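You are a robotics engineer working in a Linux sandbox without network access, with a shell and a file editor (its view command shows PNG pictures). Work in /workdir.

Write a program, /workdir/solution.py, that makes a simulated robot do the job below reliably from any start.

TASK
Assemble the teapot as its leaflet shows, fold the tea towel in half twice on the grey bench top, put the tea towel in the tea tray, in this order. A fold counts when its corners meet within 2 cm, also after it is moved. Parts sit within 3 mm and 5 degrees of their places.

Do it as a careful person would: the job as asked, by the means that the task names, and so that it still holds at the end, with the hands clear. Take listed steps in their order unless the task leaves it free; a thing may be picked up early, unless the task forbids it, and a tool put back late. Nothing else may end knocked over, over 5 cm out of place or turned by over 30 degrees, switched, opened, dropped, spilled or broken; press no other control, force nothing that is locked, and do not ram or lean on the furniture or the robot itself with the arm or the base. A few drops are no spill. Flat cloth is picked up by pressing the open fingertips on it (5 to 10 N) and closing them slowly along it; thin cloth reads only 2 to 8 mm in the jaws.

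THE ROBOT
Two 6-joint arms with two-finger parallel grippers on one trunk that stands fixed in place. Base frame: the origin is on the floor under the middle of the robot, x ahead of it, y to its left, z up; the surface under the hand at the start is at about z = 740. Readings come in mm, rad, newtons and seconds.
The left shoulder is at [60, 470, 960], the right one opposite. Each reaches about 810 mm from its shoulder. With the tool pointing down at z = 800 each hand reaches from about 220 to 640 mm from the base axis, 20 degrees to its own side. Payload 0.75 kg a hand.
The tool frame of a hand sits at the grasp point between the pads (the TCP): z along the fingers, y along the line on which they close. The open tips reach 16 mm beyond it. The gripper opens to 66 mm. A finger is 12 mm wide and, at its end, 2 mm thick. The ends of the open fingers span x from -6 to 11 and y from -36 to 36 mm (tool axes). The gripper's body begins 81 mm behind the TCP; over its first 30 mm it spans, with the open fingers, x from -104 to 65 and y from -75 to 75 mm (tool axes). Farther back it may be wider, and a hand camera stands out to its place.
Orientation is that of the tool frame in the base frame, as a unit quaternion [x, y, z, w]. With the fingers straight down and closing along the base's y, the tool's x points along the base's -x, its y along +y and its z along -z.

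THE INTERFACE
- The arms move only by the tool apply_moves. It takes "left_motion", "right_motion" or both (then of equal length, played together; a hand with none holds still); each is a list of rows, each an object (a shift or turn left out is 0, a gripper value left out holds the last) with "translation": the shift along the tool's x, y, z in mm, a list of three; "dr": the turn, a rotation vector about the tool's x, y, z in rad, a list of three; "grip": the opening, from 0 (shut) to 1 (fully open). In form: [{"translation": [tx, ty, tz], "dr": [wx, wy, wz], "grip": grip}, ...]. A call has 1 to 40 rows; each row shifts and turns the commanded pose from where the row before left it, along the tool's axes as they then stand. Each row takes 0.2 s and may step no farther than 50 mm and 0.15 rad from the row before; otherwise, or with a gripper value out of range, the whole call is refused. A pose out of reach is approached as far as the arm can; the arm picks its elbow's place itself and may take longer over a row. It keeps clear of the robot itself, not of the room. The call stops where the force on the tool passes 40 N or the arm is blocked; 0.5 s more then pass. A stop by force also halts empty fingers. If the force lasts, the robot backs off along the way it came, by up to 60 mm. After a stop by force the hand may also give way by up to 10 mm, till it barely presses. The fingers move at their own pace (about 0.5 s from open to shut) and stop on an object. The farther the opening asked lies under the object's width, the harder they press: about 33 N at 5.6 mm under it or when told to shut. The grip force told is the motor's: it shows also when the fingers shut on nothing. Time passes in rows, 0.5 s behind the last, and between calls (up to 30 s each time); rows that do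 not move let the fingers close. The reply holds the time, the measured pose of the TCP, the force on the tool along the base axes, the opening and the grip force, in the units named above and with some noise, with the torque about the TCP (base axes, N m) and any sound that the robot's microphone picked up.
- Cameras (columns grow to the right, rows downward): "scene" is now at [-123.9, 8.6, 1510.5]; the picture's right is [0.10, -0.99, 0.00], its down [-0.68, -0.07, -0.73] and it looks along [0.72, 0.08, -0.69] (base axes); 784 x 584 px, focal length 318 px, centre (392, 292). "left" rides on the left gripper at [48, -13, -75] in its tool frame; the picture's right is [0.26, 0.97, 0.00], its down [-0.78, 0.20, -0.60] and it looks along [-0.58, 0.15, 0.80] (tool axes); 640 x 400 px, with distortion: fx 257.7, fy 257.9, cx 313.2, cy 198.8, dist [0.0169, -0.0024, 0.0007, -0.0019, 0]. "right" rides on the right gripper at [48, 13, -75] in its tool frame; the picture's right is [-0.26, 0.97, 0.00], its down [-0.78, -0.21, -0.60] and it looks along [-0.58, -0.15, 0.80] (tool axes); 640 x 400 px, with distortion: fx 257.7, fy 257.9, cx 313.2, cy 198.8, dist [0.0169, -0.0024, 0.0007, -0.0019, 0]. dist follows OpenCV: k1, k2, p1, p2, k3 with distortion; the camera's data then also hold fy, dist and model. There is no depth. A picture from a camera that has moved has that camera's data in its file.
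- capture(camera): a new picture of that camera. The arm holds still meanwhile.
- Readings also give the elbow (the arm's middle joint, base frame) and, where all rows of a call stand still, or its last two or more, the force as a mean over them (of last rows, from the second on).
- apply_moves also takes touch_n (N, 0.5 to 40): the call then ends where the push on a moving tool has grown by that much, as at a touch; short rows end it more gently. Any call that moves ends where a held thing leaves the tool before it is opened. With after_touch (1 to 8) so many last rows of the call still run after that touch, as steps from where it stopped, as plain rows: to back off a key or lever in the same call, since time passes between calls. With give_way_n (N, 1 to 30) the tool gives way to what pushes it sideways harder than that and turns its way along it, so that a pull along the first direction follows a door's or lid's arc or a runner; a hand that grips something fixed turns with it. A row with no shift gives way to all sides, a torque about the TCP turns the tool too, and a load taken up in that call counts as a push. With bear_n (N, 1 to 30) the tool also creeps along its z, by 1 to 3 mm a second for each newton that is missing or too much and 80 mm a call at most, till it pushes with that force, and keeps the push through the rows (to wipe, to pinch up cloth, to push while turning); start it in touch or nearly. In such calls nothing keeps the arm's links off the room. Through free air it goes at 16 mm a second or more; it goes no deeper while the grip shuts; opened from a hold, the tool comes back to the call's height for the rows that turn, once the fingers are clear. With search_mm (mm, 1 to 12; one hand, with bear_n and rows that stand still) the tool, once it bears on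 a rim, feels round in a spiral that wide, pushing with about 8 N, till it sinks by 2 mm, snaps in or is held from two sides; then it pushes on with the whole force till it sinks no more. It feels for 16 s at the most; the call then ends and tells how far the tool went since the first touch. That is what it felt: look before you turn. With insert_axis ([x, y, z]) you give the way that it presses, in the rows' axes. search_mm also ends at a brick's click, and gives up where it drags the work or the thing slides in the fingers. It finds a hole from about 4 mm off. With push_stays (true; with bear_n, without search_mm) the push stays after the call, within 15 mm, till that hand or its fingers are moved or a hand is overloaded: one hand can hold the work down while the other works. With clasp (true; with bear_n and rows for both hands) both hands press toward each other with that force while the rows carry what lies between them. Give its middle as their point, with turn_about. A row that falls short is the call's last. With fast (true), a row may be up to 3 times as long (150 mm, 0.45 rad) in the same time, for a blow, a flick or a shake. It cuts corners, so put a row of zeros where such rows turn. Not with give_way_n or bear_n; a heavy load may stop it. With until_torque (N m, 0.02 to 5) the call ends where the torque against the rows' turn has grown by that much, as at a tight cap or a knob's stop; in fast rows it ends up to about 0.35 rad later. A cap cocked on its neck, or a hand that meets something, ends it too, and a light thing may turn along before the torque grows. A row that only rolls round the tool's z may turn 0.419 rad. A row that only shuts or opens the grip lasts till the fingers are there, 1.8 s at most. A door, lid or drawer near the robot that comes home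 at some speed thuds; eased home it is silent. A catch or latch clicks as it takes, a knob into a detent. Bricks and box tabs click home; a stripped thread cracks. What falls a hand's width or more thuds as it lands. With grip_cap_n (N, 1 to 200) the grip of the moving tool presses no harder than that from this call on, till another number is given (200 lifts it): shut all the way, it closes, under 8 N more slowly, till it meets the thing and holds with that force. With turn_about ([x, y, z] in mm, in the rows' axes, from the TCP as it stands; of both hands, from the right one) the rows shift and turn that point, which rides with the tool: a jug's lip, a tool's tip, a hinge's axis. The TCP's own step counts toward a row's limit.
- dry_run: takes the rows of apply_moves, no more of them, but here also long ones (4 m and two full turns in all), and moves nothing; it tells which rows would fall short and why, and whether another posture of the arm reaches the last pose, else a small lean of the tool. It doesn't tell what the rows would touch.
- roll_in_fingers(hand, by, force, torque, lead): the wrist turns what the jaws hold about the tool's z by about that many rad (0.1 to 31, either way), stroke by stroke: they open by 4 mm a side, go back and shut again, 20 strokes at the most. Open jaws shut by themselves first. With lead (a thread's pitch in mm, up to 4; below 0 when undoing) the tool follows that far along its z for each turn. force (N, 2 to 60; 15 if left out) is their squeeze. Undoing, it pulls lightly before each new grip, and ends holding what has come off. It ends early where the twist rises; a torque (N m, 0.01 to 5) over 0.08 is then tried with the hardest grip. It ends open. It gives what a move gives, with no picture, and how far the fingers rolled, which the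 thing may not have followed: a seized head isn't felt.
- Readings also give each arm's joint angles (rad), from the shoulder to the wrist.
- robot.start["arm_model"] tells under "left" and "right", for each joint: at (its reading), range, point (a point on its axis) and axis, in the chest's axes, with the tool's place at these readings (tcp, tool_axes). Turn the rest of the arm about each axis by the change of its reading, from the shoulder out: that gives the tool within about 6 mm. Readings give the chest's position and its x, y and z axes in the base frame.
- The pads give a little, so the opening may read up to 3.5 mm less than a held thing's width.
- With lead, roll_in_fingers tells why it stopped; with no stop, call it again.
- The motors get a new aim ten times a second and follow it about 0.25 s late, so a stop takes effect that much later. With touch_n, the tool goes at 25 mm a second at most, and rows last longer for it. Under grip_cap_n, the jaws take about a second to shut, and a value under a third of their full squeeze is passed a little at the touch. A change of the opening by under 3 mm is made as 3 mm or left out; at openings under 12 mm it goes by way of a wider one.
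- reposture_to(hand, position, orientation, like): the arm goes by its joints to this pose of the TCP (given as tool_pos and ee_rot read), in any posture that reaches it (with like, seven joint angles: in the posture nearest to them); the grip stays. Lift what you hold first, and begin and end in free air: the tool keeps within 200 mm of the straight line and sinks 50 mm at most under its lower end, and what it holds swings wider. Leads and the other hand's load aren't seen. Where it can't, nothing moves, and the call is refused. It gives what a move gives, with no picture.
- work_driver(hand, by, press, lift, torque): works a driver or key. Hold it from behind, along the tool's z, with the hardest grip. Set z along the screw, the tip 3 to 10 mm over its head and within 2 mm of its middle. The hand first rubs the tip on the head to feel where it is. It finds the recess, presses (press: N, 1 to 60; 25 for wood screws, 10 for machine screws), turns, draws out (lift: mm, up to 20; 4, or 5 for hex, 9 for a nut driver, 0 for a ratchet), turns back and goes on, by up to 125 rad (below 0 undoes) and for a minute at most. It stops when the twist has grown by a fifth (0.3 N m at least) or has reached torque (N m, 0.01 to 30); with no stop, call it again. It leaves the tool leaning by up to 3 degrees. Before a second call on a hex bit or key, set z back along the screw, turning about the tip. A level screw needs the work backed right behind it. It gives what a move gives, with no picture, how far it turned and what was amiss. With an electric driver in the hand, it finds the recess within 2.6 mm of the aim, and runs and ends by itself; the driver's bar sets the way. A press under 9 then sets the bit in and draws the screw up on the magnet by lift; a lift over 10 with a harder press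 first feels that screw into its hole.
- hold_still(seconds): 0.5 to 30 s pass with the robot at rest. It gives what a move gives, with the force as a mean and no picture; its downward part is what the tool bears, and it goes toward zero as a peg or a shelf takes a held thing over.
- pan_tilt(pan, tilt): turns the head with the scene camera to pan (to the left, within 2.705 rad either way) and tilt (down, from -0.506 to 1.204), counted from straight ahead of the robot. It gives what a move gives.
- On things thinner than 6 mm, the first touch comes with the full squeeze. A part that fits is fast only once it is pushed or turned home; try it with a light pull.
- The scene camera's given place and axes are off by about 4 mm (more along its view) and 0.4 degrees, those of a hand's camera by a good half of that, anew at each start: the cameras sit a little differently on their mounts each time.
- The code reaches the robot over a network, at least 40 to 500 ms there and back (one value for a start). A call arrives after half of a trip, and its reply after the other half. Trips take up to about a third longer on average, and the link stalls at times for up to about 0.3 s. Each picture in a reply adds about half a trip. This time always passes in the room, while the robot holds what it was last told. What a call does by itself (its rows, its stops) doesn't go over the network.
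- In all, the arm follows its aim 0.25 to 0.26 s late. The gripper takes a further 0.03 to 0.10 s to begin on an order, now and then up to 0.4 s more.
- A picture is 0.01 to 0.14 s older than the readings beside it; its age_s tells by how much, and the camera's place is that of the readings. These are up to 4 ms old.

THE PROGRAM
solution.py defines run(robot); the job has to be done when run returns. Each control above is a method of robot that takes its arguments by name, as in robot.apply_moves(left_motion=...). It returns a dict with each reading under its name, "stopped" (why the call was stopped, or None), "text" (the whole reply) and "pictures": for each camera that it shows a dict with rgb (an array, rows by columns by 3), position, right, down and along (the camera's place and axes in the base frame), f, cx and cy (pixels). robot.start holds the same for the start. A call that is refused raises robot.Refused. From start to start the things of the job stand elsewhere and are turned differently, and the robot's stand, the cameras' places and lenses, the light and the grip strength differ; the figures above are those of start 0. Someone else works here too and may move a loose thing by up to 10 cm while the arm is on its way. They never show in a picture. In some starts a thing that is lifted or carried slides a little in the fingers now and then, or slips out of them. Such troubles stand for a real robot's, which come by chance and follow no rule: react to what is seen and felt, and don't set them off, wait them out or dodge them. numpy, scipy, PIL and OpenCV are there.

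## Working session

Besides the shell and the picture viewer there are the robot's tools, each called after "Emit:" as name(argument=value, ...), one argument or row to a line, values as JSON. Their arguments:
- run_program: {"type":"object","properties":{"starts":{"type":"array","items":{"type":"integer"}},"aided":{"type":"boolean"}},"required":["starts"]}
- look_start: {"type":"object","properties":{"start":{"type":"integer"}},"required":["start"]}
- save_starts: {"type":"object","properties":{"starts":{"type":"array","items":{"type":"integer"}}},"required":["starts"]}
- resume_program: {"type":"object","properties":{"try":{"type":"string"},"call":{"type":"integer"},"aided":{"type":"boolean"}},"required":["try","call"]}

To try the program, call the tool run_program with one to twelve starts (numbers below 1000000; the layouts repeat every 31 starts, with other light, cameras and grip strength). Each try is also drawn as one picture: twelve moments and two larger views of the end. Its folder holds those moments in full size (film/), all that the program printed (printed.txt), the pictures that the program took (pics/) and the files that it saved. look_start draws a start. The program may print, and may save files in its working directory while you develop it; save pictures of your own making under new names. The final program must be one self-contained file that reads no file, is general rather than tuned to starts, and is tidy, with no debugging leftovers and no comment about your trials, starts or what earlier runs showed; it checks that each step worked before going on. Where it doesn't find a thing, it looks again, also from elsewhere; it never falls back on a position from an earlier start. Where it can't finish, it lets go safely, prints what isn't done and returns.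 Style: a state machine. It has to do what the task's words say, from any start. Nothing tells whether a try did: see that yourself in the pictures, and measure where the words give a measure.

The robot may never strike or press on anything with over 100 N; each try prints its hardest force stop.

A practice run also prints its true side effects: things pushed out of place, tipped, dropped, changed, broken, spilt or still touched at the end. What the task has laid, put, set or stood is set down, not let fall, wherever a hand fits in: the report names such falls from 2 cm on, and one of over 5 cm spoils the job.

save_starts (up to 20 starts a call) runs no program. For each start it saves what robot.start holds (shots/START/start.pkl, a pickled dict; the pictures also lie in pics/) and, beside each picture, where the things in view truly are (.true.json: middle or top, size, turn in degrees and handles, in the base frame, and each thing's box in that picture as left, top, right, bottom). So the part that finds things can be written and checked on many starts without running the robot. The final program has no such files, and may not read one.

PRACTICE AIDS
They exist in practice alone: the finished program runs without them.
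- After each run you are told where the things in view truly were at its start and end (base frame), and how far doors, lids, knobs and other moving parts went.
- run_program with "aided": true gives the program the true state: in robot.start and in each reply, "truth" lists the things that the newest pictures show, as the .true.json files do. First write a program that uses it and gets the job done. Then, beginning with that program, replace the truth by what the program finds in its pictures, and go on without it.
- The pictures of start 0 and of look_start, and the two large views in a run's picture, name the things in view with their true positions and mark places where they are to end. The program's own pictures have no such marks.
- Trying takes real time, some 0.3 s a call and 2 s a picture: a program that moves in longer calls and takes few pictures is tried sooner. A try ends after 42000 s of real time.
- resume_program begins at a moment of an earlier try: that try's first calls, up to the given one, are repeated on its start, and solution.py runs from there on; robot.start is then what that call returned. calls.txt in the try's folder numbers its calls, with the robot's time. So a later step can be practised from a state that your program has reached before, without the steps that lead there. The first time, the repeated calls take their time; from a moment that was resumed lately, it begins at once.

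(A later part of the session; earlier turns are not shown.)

```bash
cd /workdir && ls && ls src dev runs | tail -80 && wc -l src/*.py && cat build.py && cat dev/mk.sh
```

```text
build.py
dev
log.txt
pics
runs
shots
solution.py
src
start0
tab.py
077_start291
077_start292
077_start293
078_start294
078_start295
078_start296
078_start297
078_start298
078_start299
078_start300
078_start301
078_start302
078_start303
078_start304
078_start305
079_start306
079_start307
079_start308
079_start309
079_start310
079_start311
079_start312
079_start313
079_start314
079_start320
079_start321
079_start322
080_start1000
080_start1001
080_start1002
080_start1003
080_start1004
080_start1005
080_start1006
080_start1007
080_start1008
080_start1009
080_start1010
080_start1011
081_start1001
082_start1001
083_start1001
084_start1001
085_start1001
085_start1008
086_start1001
087_start1001
088_start1012
088_start1013
088_start1014
088_start1015
088_start1016
088_start1017
088_start1018
088_start1019
088_start1020
088_start1021
088_start1022
088_start1023
089_start1001
090_start1001
091_start1001
092_start1001
093_start295
094_start295

src:
00_head.py
10_arm.py
20_view.py
30_parts.py
40_calib.py
50_bench.py
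60_grasp.py
70_worker.py
75_assembly.py
80_cloth.py
82_handwork.py
85_folding.py
90_job.py
    65 src/00_head.py
   254 src/10_arm.py
   133 src/20_view.py
   207 src/30_parts.py
    65 src/40_calib.py
   207 src/50_bench.py
    57 src/60_grasp.py
   112 src/70_worker.py
   367 src/75_assembly.py
   101 src/80_cloth.py
   170 src/82_handwork.py
   325 src/85_folding.py
   166 src/90_job.py
  2229 total
import sys,glob
# build.py final | dev [main file]
mode=sys.argv[1];out=[]
files=sorted(glob.glob('src/*.py'))
for f in files:
    s=open(f).read()
    if mode=='final': s=''.join(l for l in s.splitlines(True) if '#DBG' not in l)
    out.append(s.rstrip('\n')+'\n')
    if mode!='final' and f.endswith('00_head.py'): out.append(open('dev/dbg.py').read())
if len(sys.argv)>3:
    import pickle,base64
    out.append('STATES=%r\n'%base64.b64encode(pickle.dumps([pickle.load(open(f,'rb')) for f in sys.argv[3:]])))
if len(sys.argv)>2: out.append(open(sys.argv[2]).read())
open('dev/sol.py' if mode=='lib' else 'solution.py','w').write('\n\n'.join(out))
# mk.sh "python settings" [states]
(cat dev/guard.py; echo "$1") > /tmp/main.py; shift; python build.py dev /tmp/main.py "$@"
python solution.py
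```

```bash
cd /workdir && cat src/00_head.py src/10_arm.py src/20_view.py
```

```text
"""Assemble the teapot, fold the tea towel twice and lay it in the tea tray.

The robot first finds everything with its cameras and calibrates both arms on what it sees and touches.
Job, at the end of this file, is the state machine; the sections before it hold what its states use.
Lengths are in mm and angles in rad, in the robot's base frame unless said otherwise.
"""
from collections import namedtuple
from contextlib import suppress
from itertools import product, takewhile

import cv2
import numpy as np
from scipy.optimize import least_squares
from scipy.spatial import cKDTree
from scipy.spatial.transform import Rotation

DEG = np.pi / 180
BENCH = 740.0
UP = np.array([0.0, 0.0, 1.0])


class StepFailed(Exception):
    """A step did not come out as it should."""


def rot(vector):
    return Rotation.from_rotvec(vector).as_matrix()


def rot_y(angle):
    c, s = np.cos(angle), np.sin(angle)
    return np.array([[c, 0, s], [0, 1, 0], [-s, 0, c]])


def rot_z(angle):
    c, s = np.cos(angle), np.sin(angle)
    return np.array([[c, -s, 0], [s, c, 0], [0, 0, 1]])


def rotvec(matrix):
    return Rotation.from_matrix(matrix).as_rotvec()


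def length(vector):
    return np.linalg.norm(vector, axis=-1)


def unit(vector):
    return vector / (length(vector)[..., None] + 1e-12)


def at_height(point, z):
    return np.array([point[0], point[1], z], float)


def bearing(vector):
    return np.arctan2(vector[1], vector[0])


def direction(angle):
    return np.array([np.cos(angle), np.sin(angle), 0.0])


def wrap(angle, period=2 * np.pi):
    return (angle + period / 2) % period - period / 2
# ---------------------------------------------------------------- arms

UPPER_ARM, FOREARM, HAND = 305.85, 300.0, 199.7
MAX_OPENING = 66.0
FINGERTIP = np.array([3.5, 0.0, 16.0])
TOOL_DOWN = np.diag([-1.0, 1.0, -1.0])
CAMERA_MOUNT = {"left": ([47.72, -12.53, -76.33], [-0.5437, -0.4186, 1.2640]),
                "right": ([48.93, 12.48, -74.88], [-0.4482, -0.5821, 1.7588])}


class Arm:
    """Kinematics, calibration and friction state of one arm. A pose is (point, axes)."""

    def __init__(self, side):
        self.side = side
        self.sign = 1 if side == "left" else -1
        self.shoulder = self.given_shoulder = np.array([60.0, 470.0 * self.sign, 960.0])
        self.rest = np.array([230.0, 660.0 * self.sign, 1060.0])     # out of the scene camera's way
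        self.stand = np.eye(3)      # how the arm is tilted on its shoulder
        self.mount = (np.array(CAMERA_MOUNT[side][0]), rot(CAMERA_MOUNT[side][1]))
        self.joints = np.zeros(6)   # as the motors read them
        self.offset = np.zeros(6)   # true angle minus reading
        self.slack = np.zeros(6)    # where each aim stands in its friction band, -1 to 1
        self.trend = np.zeros(6)    # which way each joint was last sent, -1 to 1
        self.opening = MAX_OPENING
        self.force = np.zeros(3)

    def chain(self, q):
        """Elbow, wrist, TCP and tool axes at the joint angles q."""
        upper = self.stand @ rot_z(q[0]) @ rot_y(q[1])
        fore = upper @ rot_y(q[2])
        axes = fore @ rot_z(q[3]) @ rot_y(q[4]) @ rot_z(q[5])
        elbow = self.shoulder + UPPER_ARM * upper[:, 2]
        wrist = elbow + FOREARM * fore[:, 2]
        return elbow, wrist, wrist + HAND * axes[:, 2], axes

    def forward(self, q):
        return self.chain(q)[2:]

    def inverse(self, pose):
        """The joint angles for a pose; toward one that is too far, the elbow still stays a little bent."""
        return self.angles((pose[0] - self.shoulder) @ self.stand, self.stand.T @ pose[1], 20 * DEG)

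    @staticmethod
    def angles(point, axes, least_bend=0.0):
        """The joint angles for a pose given in the shoulder's frame."""
        wrist = point - HAND * axes[:, 2]
        cosine = (wrist @ wrist - UPPER_ARM ** 2 - FOREARM ** 2) / (2 * UPPER_ARM * FOREARM)
        elbow = np.arccos(np.clip(cosine, -1, np.cos(least_bend)))
        waist = bearing(wrist)
        shoulder = (np.arctan2(length(wrist[:2]), wrist[2])
                    - np.arctan2(FOREARM * np.sin(elbow), UPPER_ARM + FOREARM * np.cos(elbow)))
        rest = (rot_z(waist) @ rot_y(shoulder + elbow)).T @ axes
        twist = wrap(np.arctan2(rest[1, 2], rest[0, 2]), np.pi)
        rest = rot_z(-twist) @ rest
        return np.array([waist, shoulder, elbow, twist,
                         np.arctan2(rest[0, 2], rest[2, 2]), np.arctan2(rest[1, 0], rest[1, 1])])

    def cramped(self, pose):
        """Whether the hand comes near the arm's own foot or the wrist nearly straight."""
        return length((pose[0] - self.shoulder)[:2]) < 165 or self.inverse(pose)[4] < 6 * DEG

    def reaches(self, pose, margin=2.0):
        """Whether the pose keeps clear of the joints' ends and of a straight elbow or wrist."""
        q = self.inverse(pose) / DEG
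        return (q[1] < 81.3 - margin and 27 < q[2] < 158 and abs(q[3]) < 87 - 6 * margin
                and 5 + 3 * margin < q[4] < 125 - 5 * margin and abs(q[5]) < 166 and not self.cramped(pose))

    @property
    def pose(self):
        return self.forward(self.joints + self.offset)

    @property
    def parked(self):
        return length(self.pose[0] - self.rest) < 30

    def facing(self, point, lean=0.0, roll=0.0):
        """Tool axes pointing down at a point, leaning away from the shoulder."""
        return rot_z(bearing(point - self.shoulder)) @ rot_y(-lean) @ rot_z(roll) @ TOOL_DOWN

    @staticmethod
    def friction(q):
        """Sag under gravity and half the width of the friction band, for each joint."""
        fore, hand = np.sin(q[1] + q[2]), np.sin(q[1] + q[2] + q[4])
        load = np.sin(q[1]) + 0.76 * fore + 0.19 * hand
        sag = np.array([0, 14.2 * load, 9.2 * fore, 0, 5.2 * hand, 0])
        band = np.array([2.2, 4.3 + 6.6 * abs(load), 5.5, 2.1, 2.6, 2.1])
        return sag / 1000, band / 1000

    def aim(self, q, slack):
        sag, band = self.friction(q)
        return q - sag + slack * band

    def aims(self, path):
        """Joint aims that take the tool along the path, beginning with the present aim."""
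        q, goals = self.joints, [self.inverse(pose) - self.offset for pose in path]
        slack = np.where((goals[0] - q) * self.trend > 0, self.trend, self.slack)
        aims = [self.aim(q, slack)]
        for index, goal in enumerate(goals):
            ahead = np.clip(slack + (goal - q) / 0.0005, -1, 1)
            if index == 0:
                aims.append(self.aim(q, slack + 0.8 * (ahead - slack)))
            q, slack = goal, ahead
            aims.append(self.aim(q, slack))
        self.trend = slack
        return np.array(aims)

    def read(self, reply, aim=None):
        """Take in the readings, and work out where the last aim stands in the friction band."""
        side = self.side
        axes = Rotation.from_quat(reply[side + "_ee_rot"]).as_matrix()
        self.joints = self.angles(reply[side + "_tool_pos"] - self.given_shoulder, axes)
        self.opening = reply[side + "_gripper_width"]
        self.force = np.array(reply[side + "_ft_force"])
        if aim is not None:
            sag, band = self.friction(self.joints)
            self.slack = np.clip((aim - self.joints + sag) / band, -1, 1)

    def line(self, goal, step=30.0, start=None, count=None):
        """Poses along a straight line; the hand turns the way that its wrist allows."""
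        point, axes = start = start or self.pose
        change = self.inverse(goal) - self.inverse(start)
        yaw = rotvec(goal[1] @ axes.T)[2]
        yaw += 2 * np.pi * np.round((change[0] - change[5] - yaw) / (2 * np.pi))
        rest = rotvec(rot_z(-yaw) @ goal[1] @ axes.T)
        turn = abs(yaw) + length(rest)
        count = count or int(np.ceil(max(length(goal[0] - point) / step, turn / min(0.12, step / 150), 1)))
        return [(point + (goal[0] - point) * t, rot_z(yaw * t) @ rot(rest * t) @ axes)
                for t in np.arange(1, count + 1) / count]

    def sweep(self, goal, count):
        """Poses on the way to the goal with each joint turning evenly."""
        return [self.forward(q) for q in np.linspace(self.inverse(self.pose), self.inverse(goal), count + 1)[1:]]


def tips_of(pose):
    return pose[0] + pose[1] @ FINGERTIP


def tips_at(point, axes):
    return point - axes @ FINGERTIP, axes


def raised(pose, height):
    return pose[0] + height * UP, pose[1]


def withdrawn(pose, distance):
    return pose[0] - distance * pose[1][:, 2], pose[1]


def in_step(ways):
    """Each arm's poses, regrouped as goals that hold one pose for every arm."""
    return [dict(zip(ways, poses)) for poses in zip(*ways.values())]


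def rows_between(poses):
    return [{"translation": (a[1].T @ (b[0] - a[0])).tolist(), "dr": rotvec(a[1].T @ b[1]).tolist()}
            for a, b in zip(poses, poses[1:])]


class Rig:
    """The robot's motions, in true poses."""

    def __init__(self, robot):
        self.robot = robot
        self.left, self.right = self.arms = Arm("left"), Arm("right")
        for arm in self.arms:
            arm.read(robot.start)

    def play(self, rows, aims=None, **options):
        """One call of apply_moves; aims are the joint aims at which its rows end."""
        reply = self.robot.apply_moves(**{arm.side + "_motion": rows[arm] for arm in rows}, **options)
        dbg_reply(reply, rows, options)  #DBG
        stopped = reply["stopped"]
        for arm in self.arms:
            arm.read(reply, (aims or {}).get(arm))
            if stopped and arm in rows:
                arm.read(reply, arm.joints)
                arm.trend = arm.slack
        if stopped:
            raise StepFailed(stopped)

    def follow(self, paths, opening=None):
        """Move the arms together along paths of equal length, with the jaws going evenly to an opening if given."""
        aims = {arm: arm.aims(path) for arm, path in paths.items()}
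        parts = 1
        for arm in aims:
            rows = rows_between([arm.forward(q) for q in aims[arm]])
            parts = np.maximum(parts, [max(length(np.array(row["translation"])) / 46,
                                           length(np.array(row["dr"])) / 0.14) for row in rows])
        rows = {}
        for arm, coarse in aims.items():
            fine = [coarse[0]]
            for a, b, n in zip(coarse, coarse[1:], np.ceil(parts).astype(int)):
                fine += [a + (b - a) * (k + 1) / n for k in range(n)]
            aims[arm] = fine[1:] + fine[-1:] * 2
            rows[arm] = rows_between([arm.forward(q) for q in fine]) + [{}, {}]
            if opening:
                for row, gap in zip(rows[arm], np.linspace(arm.opening, opening, len(fine))[1:]):
                    row["grip"] = gap / MAX_OPENING
        for first in range(0, len(rows[arm]), 40):
            batch = slice(first, first + 40)
            self.play({arm: rows[arm][batch] for arm in rows}, {arm: aims[arm][batch][-1] for arm in rows})

    def move(self, arm, *poses, step=30.0, **options):
        """Move one arm in straight lines through the poses."""
        path = [arm.pose]
        for pose in poses:
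            path += arm.line(pose, step, path[-1])
        self.follow({arm: path[1:]}, **options)

    def together(self, *goals, step=30.0):
        """Move the arms in step through the goals, each of which holds a pose for every arm."""
        paths = {arm: [arm.pose] for arm in goals[0]}
        for goal in goals:
            count = max(len(arm.line(goal[arm], step, path[-1])) for arm, path in paths.items())
            for arm, path in paths.items():
                path += arm.line(goal[arm], start=path[-1], count=count)
        self.follow({arm: path[1:] for arm, path in paths.items()})

    def shift(self, arm, by, **options):
        point, axes = arm.pose
        self.move(arm, (point + by, axes), **options)

    def settle(self, arm, pose, tolerance=1.0, step=15.0):
        """Move to the pose and correct until the readings agree with it."""
        for _ in range(5):
            if length(arm.pose[0] - pose[0]) < tolerance:
                break
            self.move(arm, pose, step=step)
            if arm.pose[0][2] > pose[0][2] + 4 and arm.force[2] > 7:
                self.shift(arm, 15 * UP, step=3)
                raise StepFailed(f"the {arm.side} hand has come down on something")

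    def press(self, arms, force):
        """Sink in short steps until each hand pushes down with this force; the arms are stiffer close in."""
        for _ in range(14):
            steps = {arm: -UP * max(length((arm.pose[0] - arm.shoulder)[:2]) / 280, 1.2)
                     for arm in arms if arm.force[2] < force}
            if not steps:
                return
            self.play({arm: [{"translation": (step @ arm.pose[1]).tolist()}, {}, {}] for arm, step in steps.items()})
        raise StepFailed("the fingers found nothing to press on")

    def stroke(self, shifts, openings):
        """Shift each hand evenly while its jaws go through these openings."""
        self.play({arm: [{"translation": (shift @ arm.pose[1] / len(openings)).tolist(), "grip": opening / MAX_OPENING}
                         for opening in openings] + [{}, {}] for arm, shift in shifts.items()})

    def grip(self, arms, *openings, **options):
        """Take the jaws through these openings, in mm."""
        rows = [{"grip": float(np.clip(opening / MAX_OPENING, 0, 1))} for opening in openings] + [{}]
        self.play({arm: rows for arm in arms}, **options)
# ---------------------------------------------------------------- pictures

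# A finger's edges as the hand camera sees them, and its hull; y counts outward from its pad.
FINGER_EDGES = np.array([[[7.3, 0.0, 15.6], [1.3, -0.1, 15.5]],
                         [[-1.8, 0.2, 12.5], [-22.26, 5.91, -43.5]],
                         [[9.44, 2.83, 13.5], [15.83, 16.83, -18.5]]])
FINGER_HULLS = [np.array([[9.3, 0, 15.6], [-0.7, 0, 15.6], [9.3, 2.5, 15.6], [-28, 7, -58], [19, 24, -35],
                          [5, 34, -62]]),
                np.array([[19, 8, -31], [21, 23, -33], [17, 34, -35], [8, 44, -46], [-25, 60, -66], [-25, 20, -66]])]


def on_fingers(points, opening):
    """Points of one finger, placed on both in the tool frame."""
    return [(points + [0, opening / 2, 0]) * [1, sign, 1] for sign in (1, -1)]


class View:
    """A picture with the pose of its camera; a hand's picture follows that arm's calibration."""

    def __init__(self, picture, arm=None, joints=None):
        self.rgb = picture["rgb"]
        self.focal = np.array([picture["f"], picture.get("fy", picture["f"])])
        self.centre = np.array([picture["cx"], picture["cy"]])
        self.distortion = np.array(picture.get("dist", np.zeros(5)), float)
        self.arm = arm
        hidden = np.pad(np.zeros(np.subtract(self.rgb.shape[:2], 2), np.uint8), 1, constant_values=1)
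        if arm:
            self.joints = arm.joints if joints is None else joints
            self.follow_arm()
            for hull in FINGER_HULLS:
                for points in on_fingers(hull, arm.opening):
                    pixels = self.lens((points - arm.mount[0]) @ arm.mount[1]).astype(np.int32)
                    cv2.fillConvexPoly(hidden, cv2.convexHull(pixels), 1)
        else:
            axes = np.column_stack([picture[key] for key in ("right", "down", "along")])
            self.given = np.array(picture["position"], float), rot(rotvec(axes))
            self.correct(np.zeros(6))
        self.clear = cv2.dilate(hidden, np.ones((9, 9))) == 0
        self.smooth = cv2.GaussianBlur(self.rgb.astype(np.float32) + 25, (0, 0), 0.7)
        self.tone = np.log(self.smooth)
        slope = cv2.Sobel(self.tone, -1, 1, 0) + 1j * cv2.Sobel(self.tone, -1, 0, 1)
        # The direction across the edges at each pixel, as a complex number with its angle doubled.
        self.grain = (slope ** 2).sum(2) / ((abs(slope) ** 2).sum(2) + 0.05)
        # Lightness, red over green and green over blue, each against the bare bench.
        self.colour = (self.tone - self.bench_tone()) @ np.float32([[1 / 3, 1, 0], [1 / 3, -1, 1], [1 / 3, 0, -1]])

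    def follow_arm(self):
        point, axes = self.tool = self.arm.forward(self.joints + self.arm.offset)
        self.eye, self.axes = point + axes @ self.arm.mount[0], axes @ self.arm.mount[1]

    def correct(self, error):
        """Shift and turn the scene camera from its given pose, along its own axes."""
        point, axes = self.given
        self.error, self.eye, self.axes = error, point + axes @ error[:3], axes @ rot(error[3:])

    def lens(self, points):
        """Pixels of points given in the camera's frame."""
        k1, k2, p1, p2, _ = self.distortion
        x, y = np.moveaxis(points[..., :2] / np.maximum(points[..., 2:], 1), -1, 0)
        r2 = np.minimum(x * x + y * y, 4)
        gain = 1 + k1 * r2 + k2 * r2 * r2 + np.clip(2 * p1 * y + 2 * p2 * x, -0.1, 0.1)
        return np.stack([x * gain + p2 * r2, y * gain + p1 * r2], -1) * self.focal + self.centre

    def project(self, points):
        return self.lens((points - self.eye) @ self.axes)

    def cast(self, pixel, z):
        """The point at height z that a pixel shows."""
        ideal = cv2.undistortPoints(((pixel - self.centre) / self.focal).reshape(1, 1, 2), np.eye(3), self.distortion)
        ray = self.axes @ np.append(ideal, 1)
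        return self.eye + ray * (z - self.eye[2]) / min(ray[2], -0.05)

    def sample(self, image, pixels):
        x, y = np.moveaxis(np.rint(pixels).astype(int), -1, 0)
        return image[np.clip(y, 0, image.shape[0] - 1), np.clip(x, 0, image.shape[1] - 1)]

    def colour_at(self, grid):
        return cv2.remap(self.colour, self.project(grid).astype(np.float32), None, cv2.INTER_LINEAR)

    def shows(self, points):
        return self.sample(self.clear, self.project(points))

    def bench_tone(self):
        pixels = self.project(np.mgrid[260:880:10, -480:560:10, BENCH:BENCH + 1].reshape(3, -1).T)
        tones = self.sample(self.tone, pixels[self.sample(self.clear, pixels)])
        grey = tones[abs(tones[:, 0] - tones[:, 1] - 0.05) < 0.2]
        return np.median(grey if len(grey) > 20 else self.tone[self.clear], axis=0)

    def nearest_edges(self, pixels, normals, reach):
        """How far along each normal the likeliest edge lies, and its weight from 0 to 1."""
        steps = np.arange(-reach - 1, reach + 1.01, 0.5)
        shades = 0
        for side in (-1, 0, 1):
            spots = (pixels + side * normals[:, ::-1] * [1, -1])[:, None] + normals[:, None] * steps[:, None]
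            shades += cv2.remap(self.smooth, spots.astype(np.float32), None, cv2.INTER_CUBIC,
                                borderMode=cv2.BORDER_REPLICATE)
        slope = length((shades[:, 2:] - shades[:, :-2]) / shades.mean(1, keepdims=True))
        before, peak, after, steps = slope[:, :-2], slope[:, 1:-1], slope[:, 2:], steps[2:-2]
        merit = np.sqrt(peak) * ((peak >= before) & (peak > after)) * np.exp(-(steps / reach) ** 2)
        best = np.arange(len(pixels)), merit.argmax(1)
        fine = 0.25 * (after - before)[best] / ((2 * peak - before - after)[best] + 1e-9)
        return steps[best[1]] + np.clip(fine, -0.5, 0.5), np.minimum(peak[best] / 0.1, 1) * (merit[best] > 0)


def normals_of(pixels, ahead):
    return unit((ahead - pixels)[:, ::-1] * [1, -1])


def calibrate_mount(arm, pictures):
    """Find where the camera sits on the hand from the fingers, which stay put in all its pictures."""
    view = View({**pictures[0], "rgb": np.mean([picture["rgb"] for picture in pictures], axis=0)}, arm)
    start, end = np.concatenate(on_fingers(FINGER_EDGES, arm.opening)).transpose(1, 0, 2)
    shares = np.linspace(0, 1, 14)[:, None, None]
    points, ahead = [(start + (end - start) * t).reshape(-1, 3) for t in (shares, shares + 0.01)]
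    place, axes = arm.mount

    def mount(change):
        return place + 2 * change[:3], rot(0.25 * DEG * change[3:]) @ axes

    def project(spots, change):
        return view.lens((spots - mount(change)[0]) @ mount(change)[1])

    change = np.zeros(6)
    for reach in (22, 10, 4, 2):
        pixels = project(points, change)
        normals = normals_of(pixels, project(ahead, change))
        gaps, weights = view.nearest_edges(pixels, normals, reach)
        weights *= ((pixels > 3) & (pixels < np.array(view.rgb.shape[1::-1]) - 4)).all(1)
        change = least_squares(
            lambda c: np.append((((project(points, c) - pixels) * normals).sum(1) - gaps) * weights, 0.3 * c),
            change, loss="soft_l1", f_scale=0.15 * reach).x
    dbg("mount", arm.side, change, np.median(abs(gaps)))  #DBG
    arm.mount = mount(change)
```

```bash
cd /workdir && cat src/80_cloth.py src/82_handwork.py
```

```text
# ---------------------------------------------------------------- seeing the towel

FLAT, STRIP, PACKET = (402.0, 282.0), (402.0, 134.0), (196.0, 136.0)


class Cloth(namedtuple("Cloth", "middle angle size ridge splay", defaults=[0.0, 0.0])):
    """The towel as a rectangle. ridge: how much of its length is rucked up; splay: how far its layers fan out.

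    Seen along its angle, the first crease is its left side and the second its near end.
    """

    @property
    def along(self):
        return direction(self.angle)

    @property
    def across(self):
        return direction(self.angle + np.pi / 2)

    def point(self, along, across, height=0.0):
        return self.middle + along * self.along + across * self.across + height * UP

    def corner(self, along, across):
        return self.point(along * self.size[0] / 2, across * self.size[1] / 2)

    def shifted(self, by):
        return self._replace(middle=self.middle + at_height(by, 0))

    def is_near(self, other, distance, angle):
        return (length(self.middle - other.middle) < distance and abs(wrap(self.angle - other.angle)) < angle
                and self.ridge < 6)

    def clearance(self, points):
        """The distance to the nearest of the points; below zero where one lies under the cloth."""
        beyond = abs((points - self.middle) @ rot_z(self.angle))[:, :2] - np.array(self.size) / 2
        return (length(np.maximum(beyond, 0)) + np.minimum(beyond.max(1), 0)).min()


def redness(view, points):
    """How much the towel's red shows at a grid of points, from -1 to 1, and 0 where they are hidden."""
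    shade = view.colour_at(points) @ [0, 1, -1]
    return (np.clip(shade / 0.25 - 1, -1, 1) * view.shows(points)).astype(np.float32)


def towel_outline(view, height):
    """Points round the largest patch of the towel's colour, taken to lie at this height."""
    grid = np.mgrid[200:900:2, -680:680:2, height:height + 0.5][..., 0].transpose(1, 2, 0)
    red = cv2.morphologyEx((redness(view, grid) > 0.2).astype(np.uint8), cv2.MORPH_OPEN, np.ones((3, 3)))
    outlines = cv2.findContours(cv2.morphologyEx(red, cv2.MORPH_CLOSE, np.ones((27, 27))), cv2.RETR_EXTERNAL,
                                cv2.CHAIN_APPROX_NONE)[0]
    if not outlines:
        raise StepFailed("the tea towel is not to be seen")
    columns, rows = max(outlines, key=cv2.contourArea)[:, 0].T
    return grid[rows, columns]


def find_towel(view, bench, angle):
    """The towel in the shape that its outline has, facing the nearer way to this angle."""
    floor = TRAY_FLOOR if inset(bench.tray, towel_outline(view, BENCH + 4).mean(0)) > 25 else BENCH
    points = towel_outline(view, floor + 4)[:, :2].astype(np.float32)
    middle, sides, turn = cv2.minAreaRect(points)
    turn = (turn + 90 * (sides[0] < sides[1])) * DEG
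    filled = cv2.contourArea(points) / (np.prod(sides) + 1)
    dbg("SEE", np.array(middle), turn / DEG, np.array(sides), filled)  #DBG
    for size in (FLAT, STRIP, PACKET):
        cloth = Cloth(at_height(middle, floor + CLOTH), angle + wrap(turn - angle, np.pi), size)
        excess = np.sort(sides)[::-1] - size
        if size == FLAT and points[:, 0].min() < SIGHT_LINE[0, 0]:
            hidden = np.clip(6 - excess[1], 0, 60)
            cloth, excess = cloth.shifted(-hidden / 2 * cloth.across), excess + [0, hidden]
        if size == STRIP:
            cloth = cloth._replace(ridge=np.clip(3 - excess[0], 0, 60))
        if filled > 0.7 and excess.min() + cloth.ridge > -25 and excess.max() < 60:
            return cloth._replace(splay=min(sides) - FLAT[1] / 2)
    raise StepFailed("the tea towel does not lie smooth")


def find_corner(view, cloth, along, across, reach=30, height=1.0, least=0.55):
    """The cloth moved so that this corner of it lies where the picture shows it."""
    deep, wide, margin = 20, 45, 12
    wedge = np.pad(np.ones((deep, wide), np.float32), (margin, 0), constant_values=-1)
    steps = np.mgrid[-reach - margin:reach + deep, -reach - margin:reach + wide].transpose(1, 2, 0) + 0.5
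    inward = np.array([-along * cloth.along, -across * cloth.across])
    red = redness(view, cloth.corner(along, across) + height * UP + steps @ inward)
    _, merit, _, spot = cv2.minMaxLoc(cv2.matchTemplate(red, wedge, cv2.TM_CCORR) / wedge.size)
    best = cloth.shifted((np.array(spot[::-1]) - reach) @ inward)
    dbg_corner(merit, best, cloth, along, across)  #DBG
    if merit < least:
        raise StepFailed("a corner of the tea towel is not where it was")
    return best


def find_side(view, cloth, along, across, reach=30):
    """A point on the long edge that ends at this corner; the corner itself may lie outside the picture."""
    steps = np.mgrid[0:110:2, -reach - 2:reach + 3].transpose(1, 2, 0)
    inward = np.array([-along * cloth.along, -across * cloth.across])
    red = redness(view, cloth.corner(along, across) + UP + steps @ inward)
    rise = np.mean(np.maximum(red[:, 4:], 0) * np.maximum(-red[:, :-4], 0), axis=0)
    if rise.max() < 0.05:
        raise StepFailed("an edge of the tea towel is not where it should be")
    return cloth.corner(along, across) + (np.convolve(rise, np.ones(5), "same").argmax() - reach) * inward[1]
# ---------------------------------------------------------------- handling the towel

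TWO_LAYERS = 2.0    # Jaws shut on two layers of the towel read more than this.


def holds_cloth(arm):
    return 0.8 < arm.opening < 16


def pressing(point, axes):
    """The pose with the fingertips' lower corners at a point."""
    return tips_at(point + 6 * abs(axes[2, 0]) * UP, axes)


def leeway(arm, poses, opening, obstacles):
    """The least room round the hand in these poses; below zero if one is out of reach."""
    if not all(map(arm.reaches, poses)):
        return -100.0
    return min(room(arm, pose, opening, obstacles) for pose in poses)


def first_ample(options, measure, ample):
    """The first option that measures this much, or else the best of them."""
    best = -np.inf, None
    for option in options:
        value = measure(option)
        if value > best[0]:
            best = value, option
        if value >= ample:
            break
    return best


def glide(cloth, goal, footprints):
    """The places that the cloth passes on its way to the goal, bowed so as to keep clear of things."""
    shift, turn = goal.middle - cloth.middle, wrap(goal.angle - cloth.angle)
    shares = np.linspace(0, 1, int(max(length(shift) / 25, abs(turn) / 0.15)) + 2)

    def way(bow):
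        return [Cloth(cloth.middle + shift * t + bow * 4 * t * (1 - t), cloth.angle + turn * t, cloth.size)
                for t in shares]

    return way(max(np.mgrid[-100:101:20, -100:101:20, 0:1].reshape(3, -1).T, key=lambda bow: sum(
        min(place.clearance(footprints), 20) for place in way(bow)) - length(bow) / 10))


class Handwork:
    """Pressing, sliding and pinching cloth."""

    GAP, SPREAD = 48, 56    # the jaws' opening before a pinch, and while sliding

    def __init__(self, worker):
        self.worker, self.bench = worker, worker.bench

    def easiest(self, arm, choices):
        """The first of these sets of poses that leaves the elbow well bent and the hand free, or else the best."""
        obstacles = self.bench.obstacles()
        return first_ample(choices, lambda poses: min(
            min(arm.inverse(pose)[2] / DEG - 38, room(arm, pose, self.GAP, obstacles) - 16) for pose in poses), 0)[1]

    def look_at(self, arm, pose, points):
        """A picture from near this pose, taken where the fingers do not hide the points."""
        view, obstacles = self.worker.hand_view(arm), self.bench.obstacles()
        points = np.concatenate([point + SQUARE * [size, size, 0] for point in points for size in (10, 30)])
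        ahead = unit(at_height(-pose[1][:, 0], 0))

        def shown(pose):
            share = view.shows(view.tool[0] + (points - pose[0]) @ pose[1] @ view.tool[1].T).mean()
            return share + min(leeway(arm, [pose], arm.opening, obstacles) / 15 - 1, 0)

        poses = ((pose[0] + far * ahead + high * UP, pose[1]) for high in (0, 40) for far in (0, 25, 50, 75, -25))
        self.worker.travel(arm, first_ample(poses, shown, 1)[1])
        return self.worker.hand_view(arm)

    def press(self, poses):
        self.worker.together({arm: raised(pose, 15) for arm, pose in poses.items()}, step=12)
        self.worker.together({arm: raised(pose, 1.5) for arm, pose in poses.items()}, step=3)
        self.worker.press(list(poses), 7)
        dbg("pressed", [(a.pose[0] - p[0], a.force) for a, p in poses.items()])  #DBG

    def shut(self, arms, steps, drift=0.0):
        """Close the jaws slowly on the cloth. drift: how much of their travel the hand follows sideways."""
        gap = max(arm.opening for arm in arms)
        shifts = {arm: drift * gap * arm.pose[1][:, 1] for arm in arms}
        with suppress(StepFailed):      # Cloth that buckles between the jaws stops the call as a lost thing would.
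            self.worker.stroke(shifts, np.linspace(gap, 0, steps + 1)[1:])
        self.worker.grip(arms, 0, grip_cap_n=200)
        dbg("shut", [a.opening for a in arms], dbg_true("towel"))  #DBG

    @staticmethod
    def check_hold(arms):
        if not all(map(holds_cloth, arms)):
            raise StepFailed("the tea towel is not in the fingers")

    def pinch(self, poses, drift=0.0):
        self.press(poses)
        self.shut(list(poses), int(max(arm.opening for arm in poses) / 3.2), drift)
        self.check_hold(poses)

    def let_go(self):
        """Lower any cloth that the hands hold as far as there is room, open them and lift them clear."""
        worker, obstacles = self.worker, self.bench.obstacles()
        arms = [arm for arm in worker.arms if not arm.parked]
        if any(map(holds_cloth, arms)):
            drops = np.arange(0, min(tips_of(arm.pose)[2] for arm in arms) - BENCH - 20, 10)
            drop = max(takewhile(lambda drop: all(leeway(arm, [raised(arm.pose, -drop)], self.GAP, obstacles) > 12
                                                  for arm in arms), drops), default=0)
            worker.together({arm: raised(arm.pose, -drop) for arm in arms}, step=12)
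        if arms:
            worker.grip(arms, 20, 32, 44)
            worker.together({arm: raised(arm.pose, 60) for arm in arms}, step=12)

    def strokes_of(self, arm, places, spots):
        """The ways in which a hand can press on a spot of the cloth and go along with it, longest first."""
        obstacles, halfway = self.bench.obstacles(), places[len(places) // 2]

        def poses(spot, turn):
            lean = 0
            for place in places:
                heading = bearing(halfway.point(*spot) - arm.shoulder) + turn * DEG + place.angle - halfway.angle
                for lean in range(lean, 46, 5):
                    pose = pressing(place.point(*spot), tool_axes(heading, lean * DEG))
                    if arm.reaches(raised(pose, 50)) and leeway(arm, [pose], self.SPREAD, obstacles) > 15:
                        yield pose
                        break
                else:
                    return

        turns = sorted(range(-105, 106, 15), key=abs)
        return sorted((list(poses(spot, turn)) for spot in spots for turn in turns), key=len, reverse=True)

    def strokes(self, cloth, goal):
        """Each hand's poses for sliding the cloth. One hand pulls it; the strip takes both, which keep it taut."""
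        left, right = self.worker.arms
        places = glide(cloth, goal, self.bench.footprints())

        def apart(pair):
            return room(left, pair[0], self.SPREAD, hand_points(pair[1], self.SPREAD)) > 15

        if cloth.size == STRIP:
            spreads = np.linspace(0, 3 + cloth.ridge / 2, len(places))
            near, far = ([place.shifted(sign * spread * place.along) for place, spread in zip(places, spreads)]
                         for sign in (-1, 1))
            pairs = product(self.strokes_of(left, near, [(-150, 0), (-120, 0)])[:20],
                            self.strokes_of(right, far, [(110, 0), (110, -32), (85, -32), (60, -32)])[:12])
            both = first_ample((list(takewhile(apart, zip(*pair))) for pair in pairs), len, len(places))[1]
            strokes = dict(zip((left, right), zip(*both)))
        else:
            lead = np.sign((goal.middle - cloth.middle) @ cloth.along)
            spots = [(spot * lead, 0) for spot in ((130, 90, 50) if cloth.size == FLAT else (0, 30, -30))]
            options = [(arm, self.strokes_of(arm, places, spots)[0]) for arm in (right, left)]
            strokes = dict([max(options, key=lambda option: len(option[1]))])
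        dbg("slide", [(a.side, len(p)) for a, p in strokes.items()], len(places), goal.middle, goal.angle / DEG, min([p.clearance(self.bench.footprints()) for p in places[1:]]))  #DBG
        if not strokes or min(map(len, strokes.values())) < 2:
            raise StepFailed("no hand can slide the tea towel")
        return strokes, places[min(map(len, strokes.values())) - 1]

    def slide(self, cloth, goal):
        """Push the cloth toward the goal under the fingertips, as far as one stroke goes; returns where that is."""
        worker = self.worker
        strokes, reached = self.strokes(cloth, goal)
        worker.grip(list(strokes), self.SPREAD)
        for arm, poses in strokes.items():
            worker.travel(arm, raised(poses[0], 45))
        self.press({arm: poses[0] for arm, poses in strokes.items()})
        worker.together(*in_step({arm: [raised(pose, arm.pose[0][2] - poses[0][0][2] - 2) for pose in poses[1:]]
                                  for arm, poses in strokes.items()}), step=10)
        dbg("slid", [(a.force, a.pose[0] - p[-1][0]) for a, p in strokes.items()])  #DBG
        worker.together({arm: raised(arm.pose, 50) for arm in strokes}, step=12)
        return reached
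```

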